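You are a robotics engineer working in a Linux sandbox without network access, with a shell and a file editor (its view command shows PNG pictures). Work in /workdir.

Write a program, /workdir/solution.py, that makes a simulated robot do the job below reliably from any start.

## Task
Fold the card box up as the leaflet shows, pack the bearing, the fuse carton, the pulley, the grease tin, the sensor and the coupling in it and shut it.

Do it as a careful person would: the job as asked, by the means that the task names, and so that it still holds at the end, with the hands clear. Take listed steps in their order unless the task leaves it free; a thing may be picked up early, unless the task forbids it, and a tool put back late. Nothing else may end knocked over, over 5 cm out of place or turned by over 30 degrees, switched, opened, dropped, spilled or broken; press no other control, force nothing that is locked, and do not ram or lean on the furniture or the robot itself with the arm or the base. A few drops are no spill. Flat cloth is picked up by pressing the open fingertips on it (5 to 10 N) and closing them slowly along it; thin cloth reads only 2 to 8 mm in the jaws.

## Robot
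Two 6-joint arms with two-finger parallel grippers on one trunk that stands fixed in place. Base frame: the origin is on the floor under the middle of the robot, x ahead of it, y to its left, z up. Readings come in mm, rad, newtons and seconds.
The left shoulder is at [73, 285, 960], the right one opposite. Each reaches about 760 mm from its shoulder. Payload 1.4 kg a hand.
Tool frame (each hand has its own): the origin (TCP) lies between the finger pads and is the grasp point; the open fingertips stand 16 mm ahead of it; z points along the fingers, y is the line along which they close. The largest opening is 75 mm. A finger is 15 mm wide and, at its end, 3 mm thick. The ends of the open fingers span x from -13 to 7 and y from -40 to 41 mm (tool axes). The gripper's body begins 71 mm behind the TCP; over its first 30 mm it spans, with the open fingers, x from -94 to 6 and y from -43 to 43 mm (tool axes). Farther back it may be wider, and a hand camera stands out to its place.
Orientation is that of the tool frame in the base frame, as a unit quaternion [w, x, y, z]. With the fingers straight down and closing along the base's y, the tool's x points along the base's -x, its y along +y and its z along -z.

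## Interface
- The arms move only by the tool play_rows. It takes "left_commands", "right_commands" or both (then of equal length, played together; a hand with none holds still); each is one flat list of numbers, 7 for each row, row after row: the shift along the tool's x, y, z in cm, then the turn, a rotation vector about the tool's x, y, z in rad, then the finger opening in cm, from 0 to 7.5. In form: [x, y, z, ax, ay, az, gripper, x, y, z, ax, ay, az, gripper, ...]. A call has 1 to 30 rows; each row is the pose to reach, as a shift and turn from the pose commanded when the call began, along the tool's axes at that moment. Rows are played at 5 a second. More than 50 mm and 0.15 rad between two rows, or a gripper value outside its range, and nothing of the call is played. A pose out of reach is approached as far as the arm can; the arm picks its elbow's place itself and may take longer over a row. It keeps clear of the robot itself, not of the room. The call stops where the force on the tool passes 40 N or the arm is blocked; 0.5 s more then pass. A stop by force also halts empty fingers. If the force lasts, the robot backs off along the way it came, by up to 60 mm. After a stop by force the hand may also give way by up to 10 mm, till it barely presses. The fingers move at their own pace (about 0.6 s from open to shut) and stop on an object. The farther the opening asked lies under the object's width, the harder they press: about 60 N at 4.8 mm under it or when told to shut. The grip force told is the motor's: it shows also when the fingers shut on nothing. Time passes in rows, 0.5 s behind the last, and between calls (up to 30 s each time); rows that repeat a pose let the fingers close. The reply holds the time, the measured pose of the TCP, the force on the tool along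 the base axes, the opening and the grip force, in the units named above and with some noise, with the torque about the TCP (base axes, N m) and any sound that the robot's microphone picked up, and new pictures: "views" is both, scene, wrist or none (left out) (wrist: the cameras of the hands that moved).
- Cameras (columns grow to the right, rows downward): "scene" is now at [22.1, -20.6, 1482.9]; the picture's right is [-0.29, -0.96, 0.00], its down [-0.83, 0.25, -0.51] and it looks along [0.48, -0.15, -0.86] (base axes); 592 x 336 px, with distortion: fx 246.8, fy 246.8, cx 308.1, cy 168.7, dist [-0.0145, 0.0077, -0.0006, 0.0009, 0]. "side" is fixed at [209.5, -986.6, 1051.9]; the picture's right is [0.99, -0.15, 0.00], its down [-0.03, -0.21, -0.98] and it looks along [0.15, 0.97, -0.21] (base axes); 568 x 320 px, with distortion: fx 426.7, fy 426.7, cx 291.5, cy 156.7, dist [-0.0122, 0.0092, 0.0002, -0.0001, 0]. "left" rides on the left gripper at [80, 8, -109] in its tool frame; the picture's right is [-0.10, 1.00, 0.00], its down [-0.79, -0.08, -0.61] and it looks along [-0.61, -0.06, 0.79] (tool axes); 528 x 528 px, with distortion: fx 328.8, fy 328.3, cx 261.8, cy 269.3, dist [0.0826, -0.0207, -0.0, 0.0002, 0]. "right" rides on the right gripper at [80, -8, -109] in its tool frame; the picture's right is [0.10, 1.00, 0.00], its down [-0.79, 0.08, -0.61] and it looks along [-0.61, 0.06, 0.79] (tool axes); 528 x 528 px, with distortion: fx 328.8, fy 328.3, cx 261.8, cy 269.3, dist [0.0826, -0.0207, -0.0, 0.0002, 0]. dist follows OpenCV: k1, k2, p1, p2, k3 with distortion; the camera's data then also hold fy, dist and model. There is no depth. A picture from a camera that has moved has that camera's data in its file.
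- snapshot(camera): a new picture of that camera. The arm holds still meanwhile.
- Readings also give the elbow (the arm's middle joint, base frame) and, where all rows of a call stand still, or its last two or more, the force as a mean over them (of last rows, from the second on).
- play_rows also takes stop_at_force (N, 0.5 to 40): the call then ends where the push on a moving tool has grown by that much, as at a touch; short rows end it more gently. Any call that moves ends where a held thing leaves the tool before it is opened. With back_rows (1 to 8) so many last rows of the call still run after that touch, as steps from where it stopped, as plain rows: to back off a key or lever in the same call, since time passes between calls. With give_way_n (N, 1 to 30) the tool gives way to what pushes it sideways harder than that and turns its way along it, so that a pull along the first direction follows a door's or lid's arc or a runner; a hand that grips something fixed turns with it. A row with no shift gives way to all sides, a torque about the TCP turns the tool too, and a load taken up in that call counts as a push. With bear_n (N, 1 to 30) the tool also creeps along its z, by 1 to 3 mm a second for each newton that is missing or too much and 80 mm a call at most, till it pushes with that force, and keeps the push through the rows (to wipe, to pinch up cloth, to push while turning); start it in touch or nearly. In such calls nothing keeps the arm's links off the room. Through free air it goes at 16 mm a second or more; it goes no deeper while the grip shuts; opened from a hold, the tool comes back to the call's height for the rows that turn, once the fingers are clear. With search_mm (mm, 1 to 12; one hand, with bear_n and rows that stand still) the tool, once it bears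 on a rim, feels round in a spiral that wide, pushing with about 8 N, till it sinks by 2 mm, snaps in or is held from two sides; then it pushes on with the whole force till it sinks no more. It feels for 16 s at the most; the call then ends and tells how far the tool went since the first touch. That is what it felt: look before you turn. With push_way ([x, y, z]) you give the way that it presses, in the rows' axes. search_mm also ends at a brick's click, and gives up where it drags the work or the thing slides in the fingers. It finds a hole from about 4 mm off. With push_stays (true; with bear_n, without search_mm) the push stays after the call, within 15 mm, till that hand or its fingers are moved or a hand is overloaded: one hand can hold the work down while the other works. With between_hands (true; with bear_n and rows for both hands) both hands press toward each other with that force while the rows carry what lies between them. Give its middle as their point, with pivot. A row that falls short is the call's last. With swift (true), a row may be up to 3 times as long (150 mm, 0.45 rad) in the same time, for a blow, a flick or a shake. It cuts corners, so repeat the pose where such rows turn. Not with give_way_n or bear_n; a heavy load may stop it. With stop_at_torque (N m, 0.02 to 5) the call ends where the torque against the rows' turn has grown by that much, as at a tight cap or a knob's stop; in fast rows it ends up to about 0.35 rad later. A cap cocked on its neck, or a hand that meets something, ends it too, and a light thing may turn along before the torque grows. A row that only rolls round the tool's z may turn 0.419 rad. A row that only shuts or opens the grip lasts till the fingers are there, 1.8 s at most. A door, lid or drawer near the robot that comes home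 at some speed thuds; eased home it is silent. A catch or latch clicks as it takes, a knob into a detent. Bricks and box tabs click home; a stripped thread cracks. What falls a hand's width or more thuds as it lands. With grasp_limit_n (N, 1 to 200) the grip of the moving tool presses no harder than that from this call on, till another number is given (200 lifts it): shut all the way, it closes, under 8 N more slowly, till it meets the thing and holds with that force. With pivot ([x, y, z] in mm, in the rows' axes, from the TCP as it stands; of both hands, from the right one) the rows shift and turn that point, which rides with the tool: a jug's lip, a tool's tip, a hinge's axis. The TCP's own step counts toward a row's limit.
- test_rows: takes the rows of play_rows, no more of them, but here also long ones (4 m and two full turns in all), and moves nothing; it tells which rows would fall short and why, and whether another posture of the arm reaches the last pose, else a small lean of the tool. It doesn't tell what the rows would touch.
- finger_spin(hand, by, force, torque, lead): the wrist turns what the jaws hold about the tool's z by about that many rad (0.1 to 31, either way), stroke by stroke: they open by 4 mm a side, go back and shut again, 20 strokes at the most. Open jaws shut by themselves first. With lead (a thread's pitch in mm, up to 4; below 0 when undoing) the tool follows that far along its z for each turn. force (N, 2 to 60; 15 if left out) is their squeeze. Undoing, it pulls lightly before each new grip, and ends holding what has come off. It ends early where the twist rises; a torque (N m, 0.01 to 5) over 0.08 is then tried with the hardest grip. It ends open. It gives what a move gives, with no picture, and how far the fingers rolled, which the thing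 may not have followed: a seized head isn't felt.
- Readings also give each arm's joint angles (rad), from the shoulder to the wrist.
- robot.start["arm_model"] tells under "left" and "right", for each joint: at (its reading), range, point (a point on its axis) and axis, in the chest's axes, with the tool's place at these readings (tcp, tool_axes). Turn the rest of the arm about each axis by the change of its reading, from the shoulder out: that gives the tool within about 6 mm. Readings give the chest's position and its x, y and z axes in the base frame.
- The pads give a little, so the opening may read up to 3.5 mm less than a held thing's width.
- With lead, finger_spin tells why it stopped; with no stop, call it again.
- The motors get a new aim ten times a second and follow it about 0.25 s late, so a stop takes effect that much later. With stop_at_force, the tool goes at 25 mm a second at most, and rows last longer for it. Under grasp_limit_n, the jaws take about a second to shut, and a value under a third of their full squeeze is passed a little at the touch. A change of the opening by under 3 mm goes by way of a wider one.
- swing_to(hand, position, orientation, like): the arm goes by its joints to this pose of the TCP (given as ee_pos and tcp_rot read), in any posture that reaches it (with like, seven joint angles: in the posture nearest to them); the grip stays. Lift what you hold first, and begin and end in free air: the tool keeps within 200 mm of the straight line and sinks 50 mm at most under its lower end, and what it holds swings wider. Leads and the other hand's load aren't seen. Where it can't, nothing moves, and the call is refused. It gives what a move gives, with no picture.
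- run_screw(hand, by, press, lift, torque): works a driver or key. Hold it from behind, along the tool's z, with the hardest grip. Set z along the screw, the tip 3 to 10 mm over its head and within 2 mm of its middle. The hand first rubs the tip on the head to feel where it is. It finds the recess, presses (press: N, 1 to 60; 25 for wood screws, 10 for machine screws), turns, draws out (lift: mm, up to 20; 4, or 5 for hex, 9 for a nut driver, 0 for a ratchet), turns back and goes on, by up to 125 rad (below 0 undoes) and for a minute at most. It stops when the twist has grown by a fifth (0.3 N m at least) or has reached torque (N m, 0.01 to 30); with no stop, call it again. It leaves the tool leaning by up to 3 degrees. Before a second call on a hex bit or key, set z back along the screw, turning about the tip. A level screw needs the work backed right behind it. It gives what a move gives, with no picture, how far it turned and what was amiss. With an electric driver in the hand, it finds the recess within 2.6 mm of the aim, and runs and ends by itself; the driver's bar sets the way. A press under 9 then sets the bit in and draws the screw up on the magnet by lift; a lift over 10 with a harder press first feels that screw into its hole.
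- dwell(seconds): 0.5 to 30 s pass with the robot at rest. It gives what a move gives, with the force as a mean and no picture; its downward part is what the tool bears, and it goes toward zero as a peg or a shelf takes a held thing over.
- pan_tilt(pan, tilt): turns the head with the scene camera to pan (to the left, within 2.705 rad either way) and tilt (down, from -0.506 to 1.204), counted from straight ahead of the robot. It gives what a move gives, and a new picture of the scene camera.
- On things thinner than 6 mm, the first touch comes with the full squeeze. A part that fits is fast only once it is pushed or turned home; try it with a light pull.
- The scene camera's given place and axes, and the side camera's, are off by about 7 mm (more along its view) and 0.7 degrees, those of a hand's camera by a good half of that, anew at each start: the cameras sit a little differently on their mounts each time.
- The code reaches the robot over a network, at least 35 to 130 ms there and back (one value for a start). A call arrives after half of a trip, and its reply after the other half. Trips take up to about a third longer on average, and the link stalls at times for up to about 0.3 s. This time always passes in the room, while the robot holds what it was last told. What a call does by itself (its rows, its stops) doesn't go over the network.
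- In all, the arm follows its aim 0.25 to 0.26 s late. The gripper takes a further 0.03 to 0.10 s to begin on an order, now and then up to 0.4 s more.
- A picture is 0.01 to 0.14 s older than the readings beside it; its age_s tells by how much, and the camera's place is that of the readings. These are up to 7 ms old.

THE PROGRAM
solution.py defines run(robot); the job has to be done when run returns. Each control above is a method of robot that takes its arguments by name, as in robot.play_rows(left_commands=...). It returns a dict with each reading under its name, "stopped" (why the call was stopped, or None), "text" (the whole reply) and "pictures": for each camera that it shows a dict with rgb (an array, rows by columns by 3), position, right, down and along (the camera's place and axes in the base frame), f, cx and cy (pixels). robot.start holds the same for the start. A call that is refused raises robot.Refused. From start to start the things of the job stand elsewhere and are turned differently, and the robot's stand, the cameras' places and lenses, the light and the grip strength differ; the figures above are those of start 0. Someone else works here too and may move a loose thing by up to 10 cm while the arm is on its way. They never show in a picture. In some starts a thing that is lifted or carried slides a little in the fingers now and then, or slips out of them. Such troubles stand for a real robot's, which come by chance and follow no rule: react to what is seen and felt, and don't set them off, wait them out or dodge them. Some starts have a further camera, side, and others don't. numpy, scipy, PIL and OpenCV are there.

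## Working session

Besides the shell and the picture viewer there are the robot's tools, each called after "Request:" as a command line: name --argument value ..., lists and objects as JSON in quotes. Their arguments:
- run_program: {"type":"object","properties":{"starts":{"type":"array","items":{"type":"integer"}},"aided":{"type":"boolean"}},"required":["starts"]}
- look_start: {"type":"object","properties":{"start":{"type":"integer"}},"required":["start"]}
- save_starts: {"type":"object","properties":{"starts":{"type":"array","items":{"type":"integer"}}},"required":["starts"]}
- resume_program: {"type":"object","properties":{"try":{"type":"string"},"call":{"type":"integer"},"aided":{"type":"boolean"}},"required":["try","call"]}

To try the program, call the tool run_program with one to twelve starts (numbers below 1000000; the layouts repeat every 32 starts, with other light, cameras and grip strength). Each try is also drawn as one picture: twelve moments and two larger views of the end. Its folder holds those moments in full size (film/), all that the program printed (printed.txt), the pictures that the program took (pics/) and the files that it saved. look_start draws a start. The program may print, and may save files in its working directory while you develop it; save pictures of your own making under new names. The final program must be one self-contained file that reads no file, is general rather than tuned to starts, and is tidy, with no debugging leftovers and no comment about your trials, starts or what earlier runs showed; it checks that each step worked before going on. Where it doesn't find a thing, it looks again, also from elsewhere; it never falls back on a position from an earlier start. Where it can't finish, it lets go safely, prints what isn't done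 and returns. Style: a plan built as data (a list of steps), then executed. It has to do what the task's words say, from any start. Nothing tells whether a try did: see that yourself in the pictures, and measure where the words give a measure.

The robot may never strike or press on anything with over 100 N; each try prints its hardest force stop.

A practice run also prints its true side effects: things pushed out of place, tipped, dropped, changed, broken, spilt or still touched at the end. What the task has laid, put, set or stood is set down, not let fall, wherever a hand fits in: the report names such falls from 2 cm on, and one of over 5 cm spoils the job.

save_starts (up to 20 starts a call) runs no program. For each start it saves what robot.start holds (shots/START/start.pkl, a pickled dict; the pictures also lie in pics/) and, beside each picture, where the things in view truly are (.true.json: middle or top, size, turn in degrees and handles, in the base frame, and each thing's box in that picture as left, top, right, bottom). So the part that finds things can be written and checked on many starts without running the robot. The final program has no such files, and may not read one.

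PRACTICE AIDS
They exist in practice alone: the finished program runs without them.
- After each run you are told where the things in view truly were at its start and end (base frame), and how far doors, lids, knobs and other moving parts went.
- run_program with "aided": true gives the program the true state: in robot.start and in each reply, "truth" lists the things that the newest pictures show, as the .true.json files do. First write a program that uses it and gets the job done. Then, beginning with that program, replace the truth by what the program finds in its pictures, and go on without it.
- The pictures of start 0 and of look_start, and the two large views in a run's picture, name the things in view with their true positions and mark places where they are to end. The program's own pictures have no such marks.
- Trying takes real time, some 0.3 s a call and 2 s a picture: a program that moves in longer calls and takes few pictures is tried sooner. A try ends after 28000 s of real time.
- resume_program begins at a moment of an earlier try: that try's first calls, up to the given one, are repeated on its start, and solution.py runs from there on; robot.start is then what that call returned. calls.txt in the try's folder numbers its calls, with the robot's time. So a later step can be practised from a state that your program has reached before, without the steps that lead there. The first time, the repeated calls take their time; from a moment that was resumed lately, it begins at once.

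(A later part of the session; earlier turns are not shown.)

```bash
cd /workdir; sed -n 381,720p src/i_fold.py
```

```text
            if angle > 70:
                p -= ahead * col(np.maximum(0, overlap(finger_balls(p, R, 0), fold, {**angles, fold: angle})))
            p[:, 2] = np.maximum(p[:, 2], 4 + extent(R, -EZ))
            return Way(p, R, 0., ahead * share * moment(fold) / radius, {fold: max(angle, start)}, pace)

        arc = [way(a, np.clip((a - start + 5) / 20, 0, 1), 12) for a in np.linspace(first, end - 7, 2 + int((end - first) / 16))]
        entry = arc[0]._replace(p=arc[0].p + 28 * crease.out, force=NO_FORCE, pace=15)
        leave = [way(a, share, 20)._replace(folds={fold: max(a, settled)}) for a, share in zip(np.linspace(end, settled - 22, 5)[1:], (.6, .3, 0, 0))]
        leave.append(leave[-1]._replace(p=leave[-1].p + 40 * EZ + 10 * crease.out))
        shank = (crease.at(end, radius, place) - way(end, 1).p) @ crease.way(end + 90) - extent(R, crease.way(end + 90))
        cost = abs(place) / 100 + .3 * (roll % 180 != 90) + shank / 8 + abs(lean - 35) / 40 + abs(swing) / 80
        self.begin(Stroke(cost, [entry._replace(p=entry.p + 40 * EZ), entry, *arc, way(end, 1), *leave], [fold], self.on_base(20)))
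        self.work(entry, *arc)
        aimed = end - 7
        for _ in range(3):
            short = end - self.reached(fold, arc[-1].force)
            if short < 1.5:
                break
            aimed += min(short, 12)
            self.work(way(aimed, 1))
        self.cell.wait(10)
        self.note(f'reached {self.reached(fold, arc[-1].force):.1f}', way(aimed, 1))
        self.work(*leave)
        self.world.assume(**{fold: settled})

    def settle(self, way, axes=(1, 1, 1)):
        """Go to a waypoint, and make good what the arm falls short of it."""
        self.work(way)
        self.work(way._replace(p=way.p - np.clip(self.error(way), -8, 8) * axes))

    def curl(self, away=36, low=5, wait=10):
        """Raise the front wall by its flap, pinch the flap, and carry it back down so that the wall top is creased."""
        angles = self.world.angles()
        edge = Edge('front', angles, 101.2, (0, -15, 15), 45)
        crease, start = edge.crease, angles['front'] + angles['top'] / 2

        def pinch(angle, lean, grip, push, up=3., pace=9.):
            p = crease.at(angle, 49.2, edge.place) + col(up + 5 * abs(sin(edge.tilt))) * crease.way(90 - lean)
            return Way(p, edge.axes(lean), grip, push * crease.way(angle + 90), {'front': angle, 'top': 90 - lean - angle}, pace)

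        entry = [edge.way(start, 9, height, NO_FORCE, 12) for height in (25, -10)]
        rise = edge.lift(start, 76, 5, 10)
        around, grasp = pinch(80, 8, 14., 2), pinch(82, 6, 0., 2)
        carry = [pinch(*row) for row in ((86, -12, 0., 2), (70, -20, 0., -2), (45, -away * .7, 0., -5), (22, -away * .9, 0., -7), (low, -away, 0., -8))]
        back = [pinch(25, -away * .9, 0., -3), pinch(38, -away * .7, 0., 0)]
        leave = [pinch(36, -20, 26., 0), pinch(36, -20, 26., 0, 70, 15)]
        self.begin(Stroke(edge.cost, [*entry, *rise, around, *carry, *back, *leave], FRONT, self.on_base(20)))
        self.work(*entry)
        self.work(*rise)
        self.settle(around, EZ)
        self.note('around', around)
        self.shift[2] = self.cell.here(self.hand).p[2] - pick(around, self.choice).p[2]
        self.work(grasp, grasp)
        self.note('grasp', grasp)
        self.shift[2] = 0
        for w in carry:
            self.work(w)
            self.note('curl', w)
        self.cell.call('dwell', seconds=wait)
        for ways in back, leave:
            self.work(*ways)
            self.note('curl', ways[-1])
        self.world.assume(front=44, top=52, inner=0)

    def roll(self):
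        """Push the flap over the ears and down with one finger, while the other finger backs the front wall."""
        angles = self.world.angles()
        edge = Edge('front', angles, 0, (0, -12, 12), 45)
        crease, start, bent = edge.crease, angles['front'], angles['top'] + angles['inner']

        def on_flap(front, total, radius):
            hinge = crease.at(front, 49.2, edge.place) + 6.8 * crease.way(front + min(total, 88))
            return hinge + radius * crease.way(front + total) - CARD / 2 * crease.way(front + total + 90)

        def folds(front, total):
            return {'front': max(front, start), 'top': min(total, 88), 'inner': max(total - 88, 0)}

        def pushing(front, total, force):
            tip = on_flap(front, total, 30) - 3 * crease.way(front + total + 90) - 54 * crease.way(156)
            return edge.pad(tip, 24, 54., vec(0, *force), folds(front, total))

        def rolling(front, total, height, force):
            back = crease.at(front, height, edge.place) - CARD / 2 * crease.way(front + 90)
            _, y, z = (on_flap(front, total, 32) - back)[0]
            return edge.pad(back, np.degrees(np.arctan2(z, y)), np.hypot(y, z), vec(0, *force), folds(front, total), 6.)

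        rise = [pushing(start - 8, bent, (0, 0)), pushing(start, bent, (0, 0)), pushing(62, bent + 5, (1, -.5)),
                pushing(76, bent + 12, (2, -1.5)), pushing(86, max(bent + 15, 66), (2, -4))]
        above = rise[0]._replace(p=rise[0].p + 50 * EZ, pace=15)
        def squeezing(lean, gap, grip, height=17, down=0.):
            p = crease.at(90, height, edge.place) + (gap - CARD) / 2 * EY
            return Way(p, edge.axes(lean), grip, vec(0, 2, -down), folds(90, 180), 6.)

        over = [rolling(*row) for row in ((88, 85, 35, (2, -6)), (89, 105, 29, (2, -8)), (89, 125, 24, (2, -7)), (90, 145, 20, (2, -4)))]
        rock = [squeezing(-8, 24, 24.), squeezing(-22, 14, 24.), squeezing(0, 10, 24.), squeezing(0, 10, 24., 65)._replace(force=NO_FORCE, pace=15)]
        self.begin(Stroke(edge.cost, [above, *rise, *over, *rock], FRONT, self.on_base(18)))
        for w in (*rise, *over, rock[0]):
            self.work(w)
            self.note('roll', w)
            if self.error(w)[2] > 16:
                self.work(w._replace(force=NO_FORCE, p=w.p + 50 * EZ, grip=w.grip + 10))
                raise Trouble('the flap does not go down')
        self.cell.heard = ''
        for lean in (-8, -14, -20, -26, 0, -14, -22, -28):
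            self.work(squeezing(lean, 14, 3., down=4))
            self.note(f"rock {lean}", rock[0])
            if 'click' in self.cell.heard:
                break
        self.work(*(way._replace(force=NO_FORCE) for way in (squeezing(lean, 14, 24.), *rock[2:])))
        self.world.assume(**ROLLED if 'click' in self.cell.heard else dict(front=55, top=70, inner=30))

    def raise_back(self, tip=13):
        """Tip the box by its front wall, pinch a wing with the other hand, and carry the lid up round the back crease."""
        crease, pivot = Crease('back', self.world.angles()), vec(0, -78, 0)
        side, slope, swing, flip = grid((1, -1), (30, 38, 22), (0, 15, 30, 45), (1, -1))
        out = vec(side * cos(slope), 0, sin(slope))
        R = aim(-out * col(cos(swing)) - EY * col(sin(swing)), col(flip) * EY)
        p = vec(side * 88, 198, CARD / 2) + 15 * out

        def way(angle, share):
            Q = rx(angle)
            return Way(crease.origin + (p - crease.origin) @ Q.T, Q @ R, 0., share * moment('back') / 49 * crease.way(angle + 90), {'back': angle}, 14)

        def tipped(way):
            return way._replace(p=pivot + (way.p - pivot) @ rx(tip).T, R=rx(tip) @ way.R)

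        entry = [tipped(Way(p + vec(side * beyond, 0, height), R, grip, NO_FORCE, {'back': 24}, 12))
                 for beyond, height, grip in ((45, 35, 50.), (45, -12, 50.), (0, -12, 50.), (0, -4, 0.), (0, -4, 0.))]
        arc = [way(*row) for row in ((26, .4), (42, .6), (58, .8), (74, .9), (88, 1.2))]
        back = [way(70, .4), way(53, 0)]
        leave = [back[-1]._replace(p=back[-1].p - beyond * back[-1].R[..., 2], grip=30.) for beyond in (0, 60)]
        self.begin(Stroke(abs(slope - 30) / 30 + abs(swing - 15) / 60, [*entry[:3], *arc, *leave], carried_by('back'), partial(self.pinches, ['front'])))
        self.cell.move({self.holder: [tipped(self.holding)._replace(force=-2 * EZ)]})
        self.cell.move({self.hand: [pick(way, self.choice) for way in entry]})
        self.note('pinched', entry[-1])
        self.work(*arc[:3])
        self.note('rising', arc[2])
        self.work(*arc[3:])
        self.cell.wait(8)
        self.note('risen', arc[-1])
        self.work(*back, *leave)
        self.world.assume(back=40, lid=0)

    def twist(self, ear, end=148, radius=36):
        """Fold an ear: the fingers fork its top edge and the wrist turns it round its crease.

        The wrist cannot roll all the way with the ear; for the rest the fork is opened wider."""
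        angles, side = self.world.angles(), PANELS[ear][0]
        start, settled, place = angles[ear], .59 * end, 121 if side == 'side_r' else -121
        flip, tilt, lean = grid((1, -1), (0, -12, 12, -24, 24), (0, -7, 7))

        def layout(first, lag):
            def way(angle, play=1.5, lift=0., wall=88., push=0., pace=12.):
                crease, facing = Crease(ear, {**angles, side: wall}), np.clip(angle, first, end - lag)
                up = crease.along * np.sign(crease.along[2])
                R = aim(-up, col(flip) * crease.way(facing)) @ rx(lean) @ ry(tilt)
                return Way(crease.at(angle, radius, place) + lift * up, R, CARD + play + 26 * abs(sin(facing - angle)),
                           push * crease.way(angle + 90), {side: wall, ear: angle}, pace)

            entry = [way(start, 26, 50, angles[side], pace=15), way(start, 26, 0, angles[side])]
            arc = [way(a, push=moment(ear) / radius) for a in ((first + max(start, 0)) / 2, *np.linspace(max(first, start), end - lag, 6), end)]
            back = [way(a) for a in np.linspace(end - 18, settled, 3)]
            return entry + arc, back, [way(settled, 16), way(settled, 16, 50, pace=15)]

        layouts = [layout(*lags) for lags in ((24, 18), (42, 18), (12, 36), (50, 36))]
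        arc, back, leave = layouts[self.begin(*(Stroke(np.square(tilt / 30) + abs(lean) / 14, arc + leave, [ear], self.on_base(12)) for arc, _, leave in layouts))]
        self.work(*arc)
        self.cell.wait(8)
        self.note('twisted', arc[-1])
        self.work(*back, *leave)
        self.world.assume(**{ear: settled})

    def wring(self, fold, end=161, radius=31, place=235):
        """Fold a wing of the raised lid: the fingers pinch it from above and the wrist turns it round its crease."""
        angles = self.world.angles()
        crease, start, settled = Crease(fold, angles), angles[fold], .59 * end
        tilt, ahead = grid((20, 12, 4, 28), (20, 32, 44))

        def way(angle, grip, lead=0., lift=0., pace=12.):
            R = aim(-crease.along, -crease.way(angle + lead)) @ ry(tilt)
            return Way(crease.at(angle, radius, place + lift), R, grip, NO_FORCE, {fold: np.max(angle), 'tuck': -45 * (np.max(angle) > 125)}, pace)

        first = max(start, 44)
        lead = np.maximum(ahead - start, 0)
        entry = [way(start, 48., lead, 55, 15), way(start, 48., lead)]
        grasp = [way(start + lead / 2, 22., lead / 2), way(start + lead, 0.)]
        arc = [way(angle, 0.) for angle in np.linspace(first + 10, end, 7)]
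        back = [way(angle, 0.) for angle in np.linspace(end - 18, settled, 3)]
        leave = [way(settled, 20.), way(settled, 20., 0, 55, 15)]
        self.begin(Stroke(abs(tilt - 20) / 30 + ahead / 100, [*entry, *arc, *leave], [fold, 'lid', 'tuck'], self.on_base(16)))
        self.work(*entry, *grasp)
        self.note('pinched', grasp[-1])
        self.work(*arc[:3])
        self.note('wringing', arc[2])
        self.work(*arc[3:])
        self.cell.wait(8)
        self.note('wrung', arc[-1])
        self.work(*back, *leave)
        self.world.assume(**{fold: settled})

    def bend_tuck(self, end=118):
        """Pinch the tuck and turn it forward; the lid is lowered meanwhile, which spares the wrist."""
        angles = self.world.angles()
        place, flip, tilt = grid((0, -20, 20), (1, -1), (0, -15, 15, -30, 30))
        slope = angles['back'] + angles['lid']

        def way(tuck, grip, lowered=0., ahead=0., lift=0., pace=12.):
            folds = {'back': angles['back'] - lowered * .55, 'lid': angles['lid'] - lowered * .45, 'tuck': tuck}
            crease = Crease('tuck', {**angles, **folds})
            R = aim(-crease.way(tuck + ahead), col(flip) * EX) @ ry(tilt)
            return Way(crease.at(tuck, 14 + lift + 5 * abs(sin(tilt)), place), R, grip, NO_FORCE, folds, pace)

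        start, lowered, settled = angles['tuck'], max(slope - 28, 0), .59 * end
        ahead = max(30 - start, 0)
        entry = [way(start, 60., 0, ahead, 70, 15), way(start, 60., 0, ahead)]
        grasp = [way(start + ahead / 2, 25., 0, ahead / 2), way(start + ahead, 0.)]
        arc = [way(start + ahead + t * (end - start - ahead), 0., t * lowered) for t in np.linspace(0, 1, 6)]
        back = [way(settled + 20, 0., lowered / 2), way(settled, 0., -8)]
        leave = [way(settled, 26.), way(settled, 26., 0, 0, 60, 15)]
        self.begin(Stroke(np.square(tilt / 30) + abs(place) / 100, [*entry, *arc, *back, *leave], ['tuck', 'lid'], self.on_base(14)))
        self.work(*entry, *grasp, grasp[-1])
        self.note('pinched', grasp[-1])
        self.work(*arc)
        self.cell.wait(6)
        self.note('bent', arc[-1])
        self.work(*back, *leave)
        self.world.assume(tuck=settled)

    def shut(self, squeeze=112):
        """Straddle the lid's edge: one finger pushes the lid over, the other bends the tuck in behind the front wall."""
        angles = self.world.angles()
        place, flip, tilt, swing = grid((0, -20, 20), (1, -1), (0, -12, 12, -24, 24, -34, 34), (0, -20, 20))

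        def way(rear, lean, grip, force, folds, pace=12.):
            """The waypoint with the rear pad's tip at a point, and the wrist leaning toward the front."""
            p = rear - grip / 2 * vec(0, cos(lean), sin(lean)) + vec(place, 0, 4 * abs(sin(tilt)))
            return Way(p, rx(lean) @ rz(swing) @ aim(-EZ, col(flip) * EX) @ ry(tilt), grip, force, folds, pace)

        def hooked(back, lid, force):
            folds = {'back': back, 'lid': lid}
            corner = Crease('lid', folds).at(lid, 144.3, 0)
            return way(corner + vec(0, 2, -30), 0, 75., -force * EY, folds)

        def on_lid(lid, radius):
            crease = Crease('lid', {'back': 90})
            return crease.at(lid, radius, 0) - CARD / 2 * crease.way(lid + 90), crease.way(lid + 90)

        def pressing(lid, lean, force, off=0., pace=10.):
            rear, ahead = on_lid(lid, np.interp(lid, (20, 56, 80, 86), (112, 102, 102, 112)))
            return way(rear - off * ahead, lean, 75., force * ahead, {'back': 90, 'lid': lid}, pace)

        def guiding(lid, tuck, lean, force):
            folds = {'back': 90, 'lid': lid, 'tuck': tuck}
            (rear, ahead), crease = on_lid(lid, 102), Crease('tuck', folds)
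            face = -crease.way(tuck + 90)
            grip = ((crease.origin - rear) @ face + CARD / 2) / (vec(0, -cos(lean), -sin(lean)) @ face)
            return way(rear, lean, grip, force * ahead + (tuck - angles['tuck']) / 12 * EY, folds, 6.)

        start, bent = angles['back'], angles['lid']
        first = hooked(start, bent, 0)
        entry = [first._replace(p=first.p + vec(0, 18, height), pace=15) for height in (85, 0)]
        rise = [hooked(start + t * (90 - start), bent + t * 8, 1.3 * t) for t in np.linspace(0, 1, 5)]
        over = [pressing(lid, lean, 1.8) for lid, lean in ((22, 0), (34, 0), (46, 3), (56, 7)) if lid > min(bent + 8, 50)]
        guide = [pressing(64, 10, 1.8), guiding(64, 92, 10, 1.8), guiding(64, squeeze, 10, 1.8), guiding(72, squeeze, 14, 1.8), guiding(78, squeeze - 4, 16, 2)]
        down = [pressing(80, 4, 2, 0, 6), pressing(86, 4, 4, 0, 5), pressing(91, 4, 5, 0, 5)]
        leave = [pressing(90, 4, 0), pressing(90, 4, 0, 15, 6), pressing(90, 4, 0, 60)]
        held = [*entry, *rise, *over, *guide]
        self.begin(Stroke(np.square(tilt / 30) + abs(place) / 100 + abs(swing) / 30, [*held, *down, *leave], ['lid', 'tuck', *FRONT], self.corners, len(held)))
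        self.work(*entry, *rise, *over)
        self.note('over', over[-1])
        for w in guide:
            self.work(w)
            self.note('guide', w)
        self.let_go()
        for w in down:
            self.work(w)
            self.note('down', w)
        self.cell.wait(12)
        self.note('pressed', down[-1])
        for w in leave:
            self.work(w)
            self.note('leave', w)
        self.world.assume(back=88, lid=91, tuck=88, wing_r=90, wing_l=90, ear_br=90, ear_bl=90)

    def carry(self, poses, walls):
        """Slide the box over the table through poses (x, y, turn), holding it by a wall."""
        Rb, tb = self.world.box()
        cost, pinch, touching = self.pinches(walls)
        pinch = pinch._replace(force=NO_FORCE)
        slide = []
        for *place, yaw in poses:
            Q, t = Rb.T @ rz(yaw), (vec(*place, tb[2]) - tb) @ Rb
            slide.append(Way(pinch.p @ Q.T + t + EZ, Q @ pinch.R, 0., NO_FORCE, None, 16))
        entry = [pinch._replace(p=pinch.p + height * EZ, grip=30., pace=12) for height in (55, 0)]
        for count in range(len(slide), 0, -max(len(slide) // 5, 1)):
            leave = [slide[count - 1]._replace(p=slide[count - 1].p + height * EZ, grip=30.) for height in (0, 55)]
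            price, *chosen = self.choose(Stroke(cost, [*entry, *slide[:count], *leave], touching))
            if np.isfinite(price):
                break
        else:
            raise Trouble('no hand can slide the box')
        self.engage(*chosen, entry[0])
        self.work(*entry, pinch, pinch)
        self.note('pinched', pinch)
        self.work(*slide[:count], slide[count - 1])
        self.note('slid', slide[count - 1])
        self.work(*leave)
        self.world.pose = poses[count - 1]

    def drag(self, poses):
        """Slide the box over the table through poses (x, y, turn), with the open fingertips pressed on its base."""
        Rb, tb = self.world.box()
        x, y, tilt, roll = grid((0, -25, 25), (0, -25, 25), (0, -15, 15, -30, 30), range(0, 360, 20))
        R = rz(roll) @ DOWN @ ry(tilt)
        press = Way(vec(x, y, CARD + extent(R, -EZ)), R, 66., -13 * EZ, pace=3)
        slide, last = [], np.zeros(3)
        for *place, yaw in poses:
            Q, t = Rb.T @ rz(yaw), (vec(*place, tb[2]) - tb) @ Rb
            slide.append(Way(press.p @ Q.T + t, Q @ R, 66., press.force + 4.8 * (t - last) / (np.linalg.norm(t - last) + 1), None, 14))
            last = t
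        above = press._replace(p=press.p + 60 * EZ, force=NO_FORCE, pace=15)
        free = slide[-1]._replace(force=NO_FORCE)
        price, *chosen = self.choose(Stroke(np.hypot(x, y) / 100 + abs(tilt) / 60, [above, press, *slide], ['base']))
        if not np.isfinite(price):
            raise Trouble('no hand can slide the blank')
        self.engage(*chosen, above)
        self.work(above._replace(p=press.p + 6 * EZ), press._replace(force=NO_FORCE), press._replace(force=-2 * EZ), press, *slide, free._replace(force=press.force))
        self.note('slid', free)
        self.work(free, free._replace(p=free.p + 4 * EZ, force=EZ), free._replace(p=free.p + 60 * EZ))
        self.world.pose = poses[-1]

    def note(self, *what):
        pass
```

```bash
cd /workdir; cat src/h_look.py src/k_plan.py
```

```text
# ---------------------------------------------------------------------------------------------
# Looking
# ---------------------------------------------------------------------------------------------
CAMERA = vec(80, 0, -109)   # a hand camera's place, tool frame
GAZE = 12.7                 # degrees from the fingers to the middle of the part of its picture that the hand leaves free


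class Moved(Trouble):
    """Something is not where it was seen last."""


class Lookout:
    def __init__(self, cell):
        self.cell, self.world = cell, cell.world
        self.tray = None

    def picture(self, camera):
        """A picture taken with the camera at rest."""
        arm = self.cell.arms.get(camera)
        for _ in range(3):
            before = arm and arm.q
            data = self.cell.call('snapshot', camera=camera)['pictures'][camera]
            if not arm or arm.lag(before, arm.q - before) < 1:
                break
            self.cell.wait(.5)
        return Picture(camera, data, self.cell.arms)

    def viewpoints(self, hand, targets):
        """Places from which a hand's camera looks at one of some points (box frame): joint angles, camera place and tool axes."""
        cell, arm = self.cell, self.cell.arms[hand]
        which, azimuth, slope, roll = grid(range(len(targets)), range(0, 360, 30), (8, 28, 48), range(0, 360, 30))
        ray = -vec(cos(azimuth) * sin(slope), sin(azimuth) * sin(slope), cos(slope))
        R, eye = aim(ray, rz(roll) @ EX) @ ry(GAZE), np.array(targets)[which.astype(int)] - 275 * ray
        q, margin = arm.joints(*cell.to_base(eye + R @ (TIP - CAMERA), R))
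        good = self.world.random.permutation(np.flatnonzero(margin > .15))[:130]
        balls = arm.body(q[good], 75)
        good = good[np.min([cell.room(balls), cell.card_room(balls), gap(balls, cell.arms[OTHER[hand]].body()) - 15], 0) > 35]
        return q[good], eye[good], R[good]

    def insight(self, eye, R):
        """How the edges that a hand's camera would see shift with the box's place and folds."""
        angles = self.world.angles()
        edges = contours(eye, angles)
        x, y, z = ((edges.p - eye) @ R @ ry(-GAZE)).T
        gain = edges.across * col((abs(x) < .3 * z) * (abs(y) < .65 * z) * 200 / np.maximum(z, 200) / (1 + edges.on_card))
        return np.c_[gain[:, :2], np.cross(edges.p, gain)[:, 2], fold_slopes(edges, gain, angles)]

    def go_and_look(self, hand, choices):
        """A picture from the first of some joint angles that the hand can get to."""
        for q in choices[:4]:
            try:
                self.cell.travel(hand, q, 75.)
                return [self.picture(hand)]
            except NoWay:
                continue
        return []

    def inspect(self, hand, folds):
        """A picture from where a hand's camera tells most about the box's place and some folds."""
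        angles, state = self.world.angles(), slice(PLACE.start, ANGLE.stop)
        targets = [vec(0, 0, 25), *(on_panel(fold, angles, *np.mean(PANELS[fold][3], 0)) for fold in folds[:2])]
        q, eye, R = self.viewpoints(hand, targets)
        known, wanted = np.linalg.inv(self.world.P[state, state]), [0, 1, 2, *(3 + FOLDS.index(fold) for fold in 2 * list(folds))]
        doubts = [np.log(np.diag(np.linalg.inv(known + J.T @ J / 4))[wanted]).sum() for J in map(self.insight, eye[:50], R)]
        return self.go_and_look(hand, q[np.argsort(doubts + np.abs(q[:50] - self.cell.arms[hand].goal).max(1) / 2)])

    def find_box(self, pic):
        """Fit the box to a picture of the head camera, searching the table for it if need be."""
        world, x, P = self.world, self.world.x.copy(), self.world.P.copy()
        best = (*world.fit(pic), world.x, world.P)
        if best[0] < 60 or best[1] < .72:
            world.x, world.P = x, P
            world.locate(pic, np.arange(-180, 180, 4.))
            world.locate(pic, world.pose[2] + np.arange(-6, 7, 2.))
            world.forget(PLACE, [10, 10, .05])
            best = max(best, (*world.fit(pic), world.x, world.P), key=lambda fit: fit[0] * (fit[1] - .4))
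        count, share, world.x, world.P = best
        return count >= 60 and share > .55

    def overview(self):
        """A picture of the head camera, with the arms out of the way, to which the box has been fitted."""
        for _ in range(3):
            self.cell.park(*HANDS)
            scene = self.picture('scene')
            if self.find_box(scene):
                return scene
            self.cell.wait(3)
        raise Trouble('the box is not to be seen on the table')

    def set_down(self, point):
        """The point of the box's base, the tray or the table that lies under a point."""
        foot = vec(*point[:2], TABLE)
        if (abs(self.cell.to_box(foot, rz(0))[0][:2]) < (90, 76)).all():
            return foot + CARD * EZ
        return foot + TRAY_FLOOR * EZ * (not self.tray or (abs((foot - self.tray.foot) @ rz(self.tray.yaw))[:2] < TRAY_SIZE / 2).all())

    def record(self, name, seen):
        """Note a part as packed if it is inside the box's walls, and else as lying about."""
        cell, foot = self.cell, self.cell.to_box(seen.foot, rz(0))[0]
        cell.lying.pop(name, None)
        cell.packed.pop(name, None)
        if (abs(foot[:2]) < (78, 62)).all():
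            cell.packed[name] = Sighting(seen.score, foot, seen.yaw - self.world.pose[2])
        else:
            cell.lying[name] = seen

    def spot(self, pic, name, near, reach):
        """A sighting of a part within reach of a place, or None."""
        seen = find_part(self.world, pic, name, near, reach)
        if seen.score > .25 and reach > 30:
            seen = find_part(self.world, pic, name, self.set_down(seen.foot), 15)
        return seen if seen.score > .45 else None

    def sight(self, hand, name, last):
        """Where a hand that hovers over a part sees it."""
        pic = self.picture(hand)
        seen = self.spot(pic, name, last.foot, 25) or self.spot(pic, name, last.foot, 130)
        if not seen:
            raise Moved(f'the {name} is not where it should be')
        return seen

    def search(self, name):
        """Look over the table with the hands for a part that the head does not see."""
        cell = self.cell
        for place in [cell.world.box()[1], *(vec(x, y, TABLE) for y in (-150, -350, 50, 250, -520) for x in (480, 280))]:
            hand = HANDS[int(place[1] < 150)]
            q, _, R = self.viewpoints(hand, [cell.to_box(place, rz(0))[0]])
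            for pic in self.go_and_look(hand, q[np.argsort(R[:, 2, 2])]):
                cell.park(hand)
                if seen := self.spot(pic, name, self.set_down(place), 190):
                    self.record(name, seen)
                    if name in cell.packed:
                        raise Moved(f'the {name} lies in the box')
                    return
        raise Trouble(f'the {name} is not to be found')

    def take_stock(self, scene):
        """Find the parts outside the box, and the tray."""
        cell = self.cell
        for name in PARTS:
            if name not in cell.packed:
                last = cell.lying.pop(name, None)
                seen = last and self.spot(scene, name, last.foot, 15) or self.spot(scene, name, vec(450, -100, TABLE + TRAY_FLOOR), 520)
                if seen:
                    self.record(name, seen)
        if self.tray or cell.lying:
            tray = find_tray(self.world, scene, self.tray.foot if self.tray else np.median([seen.foot for seen in cell.lying.values()], 0))
            if tray.score > .5 or not self.tray:
                self.tray = tray
            cell.blocks['tray'] = prism(self.tray.foot + rim(*TRAY_SIZE) @ rz(self.tray.yaw).T, 2, TABLE + TRAY_RIM, self.tray.yaw)

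    def get_bearings(self):
        """Find everything on the table, before anything is touched."""
        cell, world = self.cell, self.world
        cell.park(*HANDS)
        cell.call('pan_tilt', pan=0., tilt=1.05)
        world.pose = 400, 100, -90
        scene = self.overview()
        self.take_stock(scene)
        known = [cell.to_base(EDGE_POINT, rz(0))[0]] + ([self.tray.foot + rim(*TRAY_SIZE) @ rz(self.tray.yaw).T] if self.tray else [])
        drawings = find_leaflet(world, scene, known)
        if len(drawings):
            cell.blocks['leaflet'] = prism(drawings, 30, TABLE + 275)

    def calibrate(self, count=9):
        """Learn each arm's true geometry from its views of the flat blank, in postures that differ as much as they can."""
        cell, world = self.cell, self.world
        for hand in HANDS:
            q, eye, R = map(np.concatenate, zip(*(self.viewpoints(hand, [vec(x, y, 0) for x in (-90, 90)]) for y in (-110, 20, 190))))
            q = q[[np.abs(self.insight(*view)[:, :2]).sum() > 45 for view in zip(eye, R)]]
            stops = [q[np.abs(q - np.median(q, 0)).sum(1).argmin()]]
            while len(stops) < count:
                stops.append(q[cdist(q * [2, 2, 2, 1.5, 1.5, 1], np.array(stops) * [2, 2, 2, 1.5, 1.5, 1]).min(1).argmax()])
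            pictures = []
            while stops:
                stops.sort(key=lambda stop: np.abs(stop - cell.arms[hand].goal).max())
                pictures += self.go_and_look(hand, [stops.pop(0)])
            cell.park(hand)
            world.fit_fingers(pictures)
            for pic in pictures:
                self.learn(pic)
        world.fit(self.picture('scene'))
        world.forget(RIG, np.full(RIG.stop, 1e-6))

    def learn(self, pic):
        """Fit a picture; if it does not fit, try again as though the box had been moved, or else leave it out."""
        world, x, P = self.world, self.world.x.copy(), self.world.P.copy()
        for shift in (0, 45):
            if shift:
                world.forget(PLACE, [shift, shift, .15])
            count, share = world.fit(pic)
            if count > 25 and share > .8:
                return True
            world.x, world.P = x.copy(), P.copy()
        return False

    def survey(self, folds=()):
        """Measure the box's place and folds from the head and from both hands; some folds may have changed by much."""
        world = self.world
        doubt = lambda shift: world.doubt(shift, 2.5, **dict.fromkeys(folds, 7))
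        doubt(10)
        before, pictures = world.pose, [self.overview()]
        self.take_stock(pictures[0])
        if not folds and (abs(world.pose - before) < 4).all() and not world.misfits(pictures):
            return
        for fold in folds[:2]:
            world.scan(pictures, fold)
        doubt(4)
        for hand in HANDS:
            pictures += self.inspect(hand, folds)
            self.cell.park(hand)
            world.fit(pictures[-1])
        for suspects in (folds, ()):
            folds = [fold for fold in FOLDS if fold in (*suspects, *world.misfits(pictures))]
            for fold in folds:
                world.scan(pictures, fold)
            if folds:
                doubt(3)
                for pic in pictures[::-1]:
                    world.fit(pic)
        if not world.locked and all(abs(world.angles()[fold] - ROLLED[fold]) < 13 for fold in ('front', 'top', 'inner')):
            world.assume(**ROLLED)
            world.locked = list(ROLLED)

    def glance(self, hand):
        """Check from a hand that hovers over the box that it is still in its place, and measure that place anew."""
        world, before = self.world, self.world.pose
        for camera in (hand, 'scene'):
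            x = world.x.copy()
            world.doubt(3, 1.5)
            count, share = world.fit(self.picture(camera))
            if count > 20 and share > .7 and (abs(world.pose - before) < (10, 10, 4)).all():
                return
            world.x = x
        if count > 20:
            raise Moved('the box is not where it was')


# ---------------------------------------------------------------------------------------------
# The plan. A step tells what to do, how to see that it is done, which folds it changes, and at
# which distances ahead and turns of the box the arms can do it.
# ---------------------------------------------------------------------------------------------
Step = namedtuple('Step', 'what action done folds homes tries', defaults=(4,))


def build_plan(cell, folder, packer):
    def past(least, *folds):
        return lambda: sum(cell.world.angles()[fold] for fold in folds) > least

    def rolled():
        return past(80, 'front')() and past(165, 'top', 'inner')()

    def shut():
        return past(78, 'back')() and past(173, 'back', 'lid')()

    def unless_shut(done):
        return lambda: done() or shut()

    ahead, before_front = [(400, -90), (420, -100), (380, -75)], [(440, -108), (455, -100), (440, -80)]
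    plan = []
    for side, name in (('side_r', 'right'), ('side_l', 'left')):
        plan += [Step(f'lift the {name} side', partial(folder.pry, side, 49.2, 12), past(12, side), [side], ahead),
                 Step(f'raise the {name} side', partial(folder.push, side), past(72, side), [side], ahead)]
    for ear, name in (('ear_br', 'back right'), ('ear_fr', 'front right'), ('ear_fl', 'front left'), ('ear_bl', 'back left')):
        plan += [Step(f'fold the {name} ear in', partial(folder.twist, ear), unless_shut(past(72, ear)), [ear], [(400, -95), (385, -105), (420, -90)])]
    plan += [
        Step('lift the front wall', partial(folder.pry, 'front', 101.2, 6), past(8, 'front'), ['front', 'top'], before_front),
        Step('raise the front wall', folder.curl, lambda: past(28, 'front')() and past(30, 'top', 'inner')(), ['front', 'top', 'inner'], before_front),
        Step('roll the front wall over the ears', folder.roll, rolled, ['front', 'top', 'inner'], before_front),
        Step('raise the back wall', folder.raise_back, past(28, 'back'), ['back', 'lid'], [(445, -50), (450, -30), (420, -120)]),
        Step('bend the right wing', partial(folder.wring, 'wing_r'), unless_shut(past(86, 'wing_r')), ['wing_r', 'back'], [(490, 52), (475, 60), (490, 165)]),
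        Step('bend the left wing', partial(folder.wring, 'wing_l'), unless_shut(past(86, 'wing_l')), ['wing_l', 'back'], [(475, 125), (455, 140)]),
        Step('bend the tuck', folder.bend_tuck, unless_shut(past(52, 'tuck')), ['tuck', 'back'], [(440, 15), (410, 10), (460, 25)])]
    plan += [Step(f'pack the {name}', partial(packer.pack, name), partial(cell.packed.__contains__, name), [], [(385, -10), (385, -35), (400, 15)], 6) for name in PARTS]
    return plan + [Step('shut the lid', folder.shut, shut, ['back', 'lid', 'tuck'], [(410, 20), (435, 15), (400, -35)])]


def execute(plan, cell, lookout, folder):
    """Work on the first step that is not done, and look at the outcome, till all are done."""
    failures = Counter()
    while step := next((step for step in plan if not step.done()), None):
        if failures[step.what] >= step.tries:
            raise Trouble(f'could not {step.what}')
        folder.homes, cell.heard = step.homes, ''
        try:
            step.action()
            failures[step.what] += 1
            folder.let_go()
        except Trouble as trouble:
            failures[step.what] += .3 if isinstance(trouble, (Slid, Moved)) else 1
            print(f'{step.what}: {trouble}')
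            folder.withdraw()
        lookout.survey(step.folds)
```

```bash
cd /workdir; cat src/j_pack.py dev/x_dev.py dev/fake.py
```

```text
# ---------------------------------------------------------------------------------------------
# Packing
# ---------------------------------------------------------------------------------------------
GRASP_HEIGHT = 5.   # of the fingertips over what the part stands on
Grasp = namedtuple('Grasp', 'hand side tilt')


def raised(way, height, grip, pace=14.):
    return way._replace(p=way.p + height * EZ, grip=grip, pace=pace)


class Packer:
    def __init__(self, cell, lookout, folder):
        self.cell, self.world, self.lookout, self.folder = cell, cell.world, lookout, folder

    def others(self, name):
        """Spheres of all the other parts, in the base frame."""
        return np.vstack([NOTHING, *(placed(part_balls(other), seen.foot, rz(seen.yaw)) for other, seen in self.cell.parts().items() if other != name)])

    def best(self, name, grasp, feet, yaws, cost, play):
        """The roomiest of many poses of a part (base frame) for a grasp with some play in the fingers: its price and waypoint."""
        cell, arm, others = self.cell, self.cell.arms[grasp.hand], self.others(name)
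        R = rz(yaws + grasp.side) @ DOWN @ ry(grasp.tilt)
        tip = feet + (GRASP_HEIGHT + 5 * abs(sin(grasp.tilt))) * EZ + R[..., 2] * [7, 7, 0]
        way = Way(*cell.to_box(tip, R), min(PARTS[name][grasp.side % 180 == 0] + play, 75), pace=14)
        q, _, strain = cell.solve(grasp.hand, [way, raised(way, 30, 0), raised(way, 65, 0)])
        good = np.flatnonzero(np.isfinite(strain))
        good = good[np.argsort(cost[good] + strain[good])[:150]]
        if not len(good):
            return np.inf, None
        balls, part = arm.body(q[:, good], way.grip), placed(part_balls(name), feet[good], rz(yaws[good]))
        room = np.min([gap(balls[0], others), gap(part, others) + 4, cell.room(balls, 2 * len(FINGER)).min(0), cell.card_room(balls, {}, ['base']).min(0)], 0)
        total = np.where(room > -1, cost[good] + strain[good] + np.square(np.maximum(10 - room, 0) / 6), np.inf)
        return total.min(), pick(way, good[total.argmin()])

    def slots(self, name, anywhere=False):
        """Poses for a part in the box (base frame), and what each costs."""
        part = PARTS[name]
        x, y = (range(-60, 61, 10), range(-40, 51, 10)) if anywhere else (part.slot[0] + vec(0, -4, 4), part.slot[1] + vec(0, -5, 5))
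        x, y, yaw = grid(x, y, range(0, 360, 15 if part.length == part.width else 90 if anywhere else 10))
        half = np.abs(rim(part.length, part.width) @ inv(rz(yaw))).max(1)
        fits = (abs(x) + half[:, 0] < 82) & (y + half[:, 1] < 68) & (y - half[:, 1] > -55)
        cost = np.hypot(x - part.slot[0], y - part.slot[1]) / 20 + 2 * abs(sin(yaw)) * (part.length != part.width)
        return self.cell.to_base(vec(x, y, CARD)[fits], rz(0))[0], yaw[fits] + self.world.pose[2], cost[fits]

    def spare_places(self, name):
        """Poses for a part on the tray or the table, nearer to the robot."""
        x, y, yaw = grid(range(300, 521, 30), range(-420, 0, 30), range(-90, 91, 30))
        feet = np.array([self.lookout.set_down(foot) for foot in vec(x, y, 0)])
        balls = placed(part_balls(name), feet, rz(yaw))
        inside = -np.max(balls[..., :3] @ self.cell.blocks['tray'][:-1, :3].T - self.cell.blocks['tray'][:-1, 3], (1, 2))
        free = ((inside > 30) | (prism_gap(balls, self.cell.blocks['tray']) > 20)) & (gap(balls, self.others(name)) > 22) & (x > 330)
        free &= card_gap(placed(balls - [*self.world.box()[1], 0], np.zeros(3), self.world.box()[0].T), self.world.angles()) > 50
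        return feet[free], yaw[free], np.hypot(x - 400, y + 230)[free] / 200 + (inside[free] < 0)

    def plan(self, name, seen, places):
        """The best grasp to take a part from where it lies to one of some poses: price, grasp and the two waypoints."""
        disc = PARTS[name].length == PARTS[name].width
        turns, best = seen.yaw + np.arange(0, 360, 10 if disc else 360), (np.inf,)
        for tilt, hand, side in product((0, -10, 10, -20, 20, -28, -35, -42), HANDS[::-1], (0,) if disc else (0, 180, 90, 270)):
            grasp, price = Grasp(hand, side, tilt), abs(tilt) / 30 + (side % 180) / 120
            if price + .2 < best[0]:
                first, take = self.best(name, grasp, seen.foot + 0 * col(turns), turns, 0 * turns, 30)
                if price + first < best[0]:
                    second, put = self.best(name, grasp, *places, 7)
                    best = min(best, (price + first + second, grasp, take, put), key=lambda plan: plan[0])
        return best

    def handiness(self):
        """How hard it is to reach the slots that are still empty, where the box lies."""
        return max(min(self.best(name, Grasp('right', 0, tilt), *self.slots(name), 7)[0] + abs(tilt) / 30 for tilt in (0, -20))
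                   for name in PARTS if name not in self.cell.packed) + 1,

    def pack(self, name):
        """Take a part to its slot; one that lies too far off for that is first set down nearer."""
        cell = self.cell
        if name not in cell.lying:
            self.lookout.search(name)
        self.folder.station(self.handiness, 3.2)
        seen = cell.lying.pop(name)
        try:
            for _ in range(3):
                plans = (self.plan(name, seen, places()) for places in (partial(self.slots, name), partial(self.spare_places, name), partial(self.slots, name, True)))
                _, grasp, take, put = next((plan for plan in plans if plan[0] < 4), (0, None, None, None))
                if not grasp:
                    raise Trouble(f'no hand can take the {name}')
                cell.park(OTHER[grasp.hand])
                cell.reach(grasp.hand, raised(take, 50, take.grip))
                planned, seen = seen, self.lookout.sight(grasp.hand, name, seen)
                if np.linalg.norm(seen.foot - planned.foot) < 8 and abs(sin(seen.yaw - planned.yaw)) < .2:
                    twist = rz((seen.yaw - planned.yaw + 90) % 180 - 90)
                    take = take._replace(p=take.p + (seen.foot - planned.foot) @ self.world.box()[0], R=twist @ take.R)
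                    return self.transfer(name, grasp.hand, take, put)
            raise Moved(f'the {name} does not lie still')
        finally:
            if name not in cell.parts():
                cell.lying[name] = seen

    def transfer(self, name, hand, take, put):
        cell, arm = self.cell, self.cell.arms[hand]

        def check(moment):
            if arm.width < 12:
                raise Trouble(f'the {name} {moment}')

        cell.move({hand: [raised(take, 50, take.grip), raised(take, 14, take.grip)]})
        cell.settle(hand)
        cell.move({hand: [raised(take, 0, take.grip, 5)]})
        cell.move({hand: [raised(take, 0, 0.)] * 5}, grasp_limit_n=30)
        self.note('took', hand, take)
        check('was missed')
        cell.load = hand
        cell.move({hand: [raised(take, 8, 0., 5), raised(take, 40, 0.)]})
        check('slipped out as it was lifted')
        cell.travel(hand, cell.joints(hand, raised(put, 65, 0.)), 0., part_balls(name))
        check('slipped out on the way')
        into_box = (abs(put.p[:2]) < 90).all()
        if into_box:
            self.lookout.glance(hand)
        cell.move({hand: [raised(put, 65, 0.), raised(put, 14, 0.)]})
        cell.settle(hand)
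        cell.move({hand: [raised(put, -4, 0., 4)] * 2})
        self.note('put', hand, put)
        cell.load = None
        opened = max(put.grip, arm.width + 8)
        cell.move({hand: [*[raised(put, -2, opened)] * 2, raised(put, 25, opened, 8), raised(put, 65, opened), raised(put, 90, 75.)]}, grasp_limit_n=200)
        foot = cell.to_base(put.p - put.R[:, 2] * [7, 7, 0], put.R)[0]
        self.lookout.record(name, self.lookout.sight(hand, name, Sighting(0, self.lookout.set_down(foot), 0)))

    def note(self, *what):
        pass


import pickle, os, sys, time, glob
from PIL import Image
np.set_printoptions(precision=1, suppress=True, linewidth=200)
TRUTH = {'side_r': 'right side', 'side_l': 'left side', 'ear_fr': 'right front ear', 'ear_fl': 'left front ear', 'ear_br': 'right back ear', 'ear_bl': 'left back ear', 'front': 'front wall', 'top': 'wall top', 'inner': 'inner wall', 'back': 'back wall', 'lid': 'lid', 'wing_r': 'right lid wing', 'wing_l': 'left lid wing', 'tuck': 'lid flap'}
SHORT = {'card box ' + v: k for k, v in TRUTH.items()}
LOG = []
def log(*a):
    with open('log.txt', 'a') as f: f.write(' '.join(map(str, a)) + '\n')
def ints(v): return '[' + ' '.join(str(int(round(a))) for a in v) + ']'


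class Dev(Cell):
    calls = 0; time = 0; truth = []; known = {}; box = None

    def call(self, name, **kw):
        r = super().call(name, **kw); self.calls += 1
        if r.get('stopped'):
            for h, a in self.arms.items():
                (p0, R0), (p1, R1) = a.kin.forward(a.q), a.kin.forward(a.told)
                log('   lag', h, ints(p1 - p0), round(np.linalg.norm(p1 - p0)), round(np.linalg.norm(rotvec(R0.T @ R1)), 2), ints((a.told - a.q) * 1000), ints(a.force), len(kw.get(h + '_commands', [])) // 7)
        extra = [l for l in r['text'].split('\n') if not l.startswith(('time_s', 'left_', 'right_', 'chest', 'head pan', 'taken', 'stops so')) and 'joints allow' not in l]
        if extra: log('   !!', self.calls, str(extra)[:200])
        self.truth = r.get('truth', [])
        self.known = {**self.known, **{SHORT[t['name']]: t['now'] for t in self.truth if t['name'] in SHORT}}
        for t in self.truth:
            if t['name'] == 'card box': self.box = [*t['centre'], t['yaw'], t['tilt']]
        if 'time_s' in r: self.time = r['time_s']
        return r

    def settle(self, hand):
        a = self.arms[hand]; e = a.q - a.goal; d = lambda: a.kin.forward(a.q)[0] - a.kin.forward(a.goal)[0]; d0 = d()
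        super().settle(hand); log('   settle', hand, ints(e * 1000), ints(a.lead * 1000), d0, d())

    def told(self, folds=None):
        now = {SHORT[t['name']]: t['now'] for t in self.truth if t['name'] in SHORT}
        return ' '.join(f'{k}:{v:.0f}' for k, v in now.items() if abs(v) > 1.5 and k not in self.world.locked and (not folds or k in folds)) + (f' box {ints(self.box)}' if self.box else '')


class DevLookout(Lookout):
    def picture(self, camera):
        pic = super().picture(camera); c = self.cell; d = c.reply['pictures'][camera]
        if not os.environ.get('DRY'):
            pickle.dump(dict(camera=camera, data={k: v for k, v in d.items() if k != 'rgb'}, jpg=cv2.imencode('.png', d['rgb'])[1], slack=pic.slack, truth=c.truth, x=self.world.x.copy(), P=np.float32(self.world.P), locked=self.world.locked,
                q={h: a.q.copy() for h, a in c.arms.items()}, width={h: a.width for h, a in c.arms.items()}, kin={h: self.world.kin[h].__dict__ for h in HANDS}), open(f'p{c.calls:03d}_{camera}.pkl', 'wb'))
        return pic

    def glance(self, hand):
        p = self.world.pose
        try: super().glance(hand)
        finally: log('   glance', self.cell.calls, hand, self.world.pose - p)

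    def survey(self, folds=()):
        c = self.cell; c.known = {}; super().survey(folds); A = self.world.angles()
        log(f'SURVEY {c.calls} t {c.time:.0f} cpu {time.process_time():.0f}', ints(self.world.pose), c.box and self.world.pose - np.array(c.box)[[0, 1, 3]], ' '.join(f'{k}:{v:.0f}' + (f'({c.known[k]:.0f})' if k in c.known else '') for k, v in A.items() if k not in self.world.locked and (abs(v) > 3 or abs(c.known.get(k, 0)) > 3)), 'lying', len(c.lying), 'packed', len(c.packed))
        if not os.environ.get('DRY'):
            keep = dict(calls=c.calls, world={k: v for k, v in self.world.__dict__.items() if k != 'kin'}, kin={h: self.world.kin[h].__dict__ for h in HANDS}, blocks=c.blocks, tray=tuple(self.tray),
                        lying={k: tuple(v) for k, v in c.lying.items()}, packed={k: tuple(v) for k, v in c.packed.items()}, arms={h: {k: v for k, v in a.__dict__.items() if k not in ('world', 'kin')} for h, a in c.arms.items()})
            pickle.dump(keep, open(f'state_{c.calls}.pkl', 'wb'))


def felt(c, hand):
    a = c.arms[hand]; J = a.kin.levers(a.q)
    return c.world.box()[0].T @ np.linalg.lstsq(J / STIFFNESS[:, None] / FRICTION[:, None], (a.told - a.q - a.lead - a.trim) / FRICTION, rcond=None)[0]


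class DevFolder(Folder):
    def note(self, what, way):
        c = self.cell; log(f'  {c.calls} {what} at', ints(c.at(self.hand)[0]), 'err', ints(self.error(way)), 'felt', ints(felt(c, self.hand)), f'w {c.arms[self.hand].width:.1f}', *(('hold', ints(c.at(self.holder)[0] - self.holding.p)) if self.holder else ()), c.told())

    def engage(self, hand, choice, hold, first):
        w = pick(first, choice)
        log(f'> {self.cell.calls} {hand} p', ints(w.p), 'z', ints(w.R[:, 2] * 100), 'x', ints(w.R[:, 0] * 100), *(('hold', ints(hold.p), ints(hold.R[:, 2] * 100), ints(hold.R[:, 0] * 100), round(hold.force[2])) if hold else ()))
        super().engage(hand, choice, hold, first)

    def station(self, judge, fair=2.6):
        def spy():
            v = judge(); tried.append(f'{ints(self.world.pose)}{v[0]:.1f}'); return v
        tried = []; t = time.process_time()
        try: return super().station(spy, fair)
        finally: log('  station', *tried[:12], len(tried), f'{time.process_time() - t:.1f}s')


class DevPacker(Packer):
    def note(self, what, hand, way):
        c = self.cell; log(f'  {c.calls} {what} {hand} at', ints(c.at(hand)[0]), 'err', ints(c.at(hand)[0] - way.p), 'z', ints(way.R[:, 2] * 100), f'w {c.arms[hand].width:.1f}')


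def make(robot, path=None):
    if not path: c = Dev(robot)
    else:
        d = pickle.load(open(path, 'rb')); c = Dev.__new__(Dev); c.robot = robot; c.reply = robot.start; c.heard = ''; c.load = None; kin = {}
        for h in HANDS: kin[h] = Kinematics.__new__(Kinematics); kin[h].__dict__.update(d['kin'][h])
        c.world = World(kin); c.world.__dict__.update(d['world']); c.calls = d['calls']; c.arms = {}; c.blocks = d['blocks']
        c.lying, c.packed = ({k: Sighting(*v) for k, v in d[n].items()} for n in ('lying', 'packed'))
        for h in HANDS:
            a = c.arms[h] = Arm.__new__(Arm); a.__dict__.update(d['arms'][h]); a.world = c.world; a.kin = kin[h]
            if robot.start['time_s'] > 0:
                q = a.q.copy(); a.read(robot.start)
                if np.abs(q - a.q).max() > .004: print('REPLAY DIFFERS', h, (a.q - q) * 1000); a.relax()
    l = DevLookout(c); f = DevFolder(c, l); p = DevPacker(c, l, f)
    if path: l.tray = Sighting(*d['tray'])
    def noted(step):
        def action(): log('==', step.what); step.action()
        return step._replace(action=action)
    return c, l, f, p, [noted(s) for s in build_plan(c, f, p)]


def job(robot, path=None, upto=None):
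    c, l, f, p, plan = make(robot, path)
    global print
    say = print
    def print(*a): log('##', *a)
    if upto: plan = plan[:[s.what for s in plan].index(upto) + 1]
    try:
        if not path:
            l.get_bearings(); l.calibrate(); log('calibrated', c.calls, c.time, {k: ints(v.foot) for k, v in c.lying.items()}, l.tray); l.survey()
        execute(plan, c, l, f); say('DONE', c.calls, c.time)
    except Trouble as e:
        say('FAILED', e, c.calls, c.time); log('FAILED', e)
    finally:
        print = say


def stepwise(f):
    c = f.cell
    def work(*ways):
        for w in ways:
            Folder.work(f, w); a = c.arms[f.hand]; P, R = c.at(f.hand); y = R[:, 1] * np.sign(R[1, 1] + 1e-9) * a.width / 2
            f.note(f'tips {ints((P - y)[1:])}{ints((P + y)[1:])} lag {a.lag(a.q, a.told - a.q):.0f} want {ints(w.folds.values())}', w)
    f.work = work
"""Dry run on a robot that follows its commands; the looks are replaced by the truth of a layout."""
import sys, os, re, pickle, runpy, json, glob, numpy as np, time
os.environ['DRY'] = '1'; S = sys.argv[1]; os.makedirs(f'/tmp/dry{S}', exist_ok=True); os.chdir(f'/tmp/dry{S}'); open('log.txt', 'w')
exec(compile(open('/workdir/solution.py').read(), 'solution.py', 'exec'))
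st = pickle.load(open(f'/workdir/shots/{S}/start.pkl', 'rb'))
T = {t['name']: t for f in glob.glob(f'/workdir/shots/{S}/pics/*.true.json') for t in json.load(open(f))['things']}
class Fake:
    start = st; t = 0
    def reply(self):
        c = Fake.cell; r = dict(time_s=round(self.t, 1), text='time_s', stopped=None, pictures=st['pictures'], truth=[])
        for h, a in c.arms.items():
            q = np.zeros(7); q[a.kin.JOINTS] = a.goal
            r.update({h + '_joint angles': q, h + '_ee_pos': a.kin.forward(a.goal)[0], h + '_grip_width': max(a.grip, 30 * Fake.part), h + '_wrist_force': np.zeros(3), h + '_grasp_force': 0})
        return r
    part = 0
    def play_rows(self, **kw):
        Fake.part = {30: 1, 200: 0}.get(kw.get('grasp_limit_n'), Fake.part)
        rows = [np.reshape(v, (-1, 7)) for k, v in kw.items() if k.endswith('commands')]; self.t += .2 * len(rows[0]) + .65; return self.reply()
    def dwell(self, seconds): self.t += seconds; return self.reply()
    def __getattr__(self, n): return lambda **kw: self.reply()
call = Dev.call
def spy(self, n, **kw): Fake.cell = self; self.heard = 'click'; return call(self, n, **kw)
Dev.call = spy
def bearings(self):
    c = self.cell; c.park(*HANDS); b = T['card box']; self.world.pose = (*b['centre'][:2], b['yaw'])
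    c.lying = {n: Sighting(1, vec(*T[n]['centre'][:2], 744), T[n]['yaw']) for n in PARTS if n in T}
    G = {n: vec(a, b, 0) for n, (a, b) in zip(PARTS, [(-45, -80), (45, -80), (-45, 0), (45, 0), (-45, 80), (45, 80)])}
    if len(c.lying) < 2: raise Trouble('layout unknown')
    P = np.array([s.foot for s in c.lying.values()]); Q = np.array([G[n] for n in c.lying])
    yaw = min(np.arange(0, 360, 1.), key=lambda a: np.var(P - Q @ rz(a).T, 0).sum()); mid = (P - Q @ rz(yaw).T).mean(0)
    c.lying = {n: c.lying.get(n, Sighting(1, mid + rz(yaw) @ G[n], yaw)) for n in PARTS}
    self.tray = Sighting(1, vec(*mid[:2], TABLE), yaw); c.blocks['tray'] = prism(self.tray.foot + rim(*TRAY_SIZE) @ rz(yaw).T, 2, 752, yaw)
    L = json.load(open('/workdir/dev/leaflets.json')).get(S, [645, 556, -70])
    c.blocks['leaflet'] = prism(vec(*L[:2], 0) + rim(424, 150) @ rz(L[2]).T, 20, 1015)
Lookout.get_bearings = bearings
World.fit = lambda self, pic: (100, 1.); World.scan = World.fit_fingers = lambda *a: None; World.misfits = lambda *a: []
Lookout.picture = lambda self, camera: self.cell.call('snapshot', camera=camera) and None; DevLookout.picture = Lookout.picture
Lookout.take_stock = lambda *a: None; Lookout.sight = lambda self, hand, name, last: last
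t = time.time(); run(Fake()); print('cpu', time.time() - t)
```

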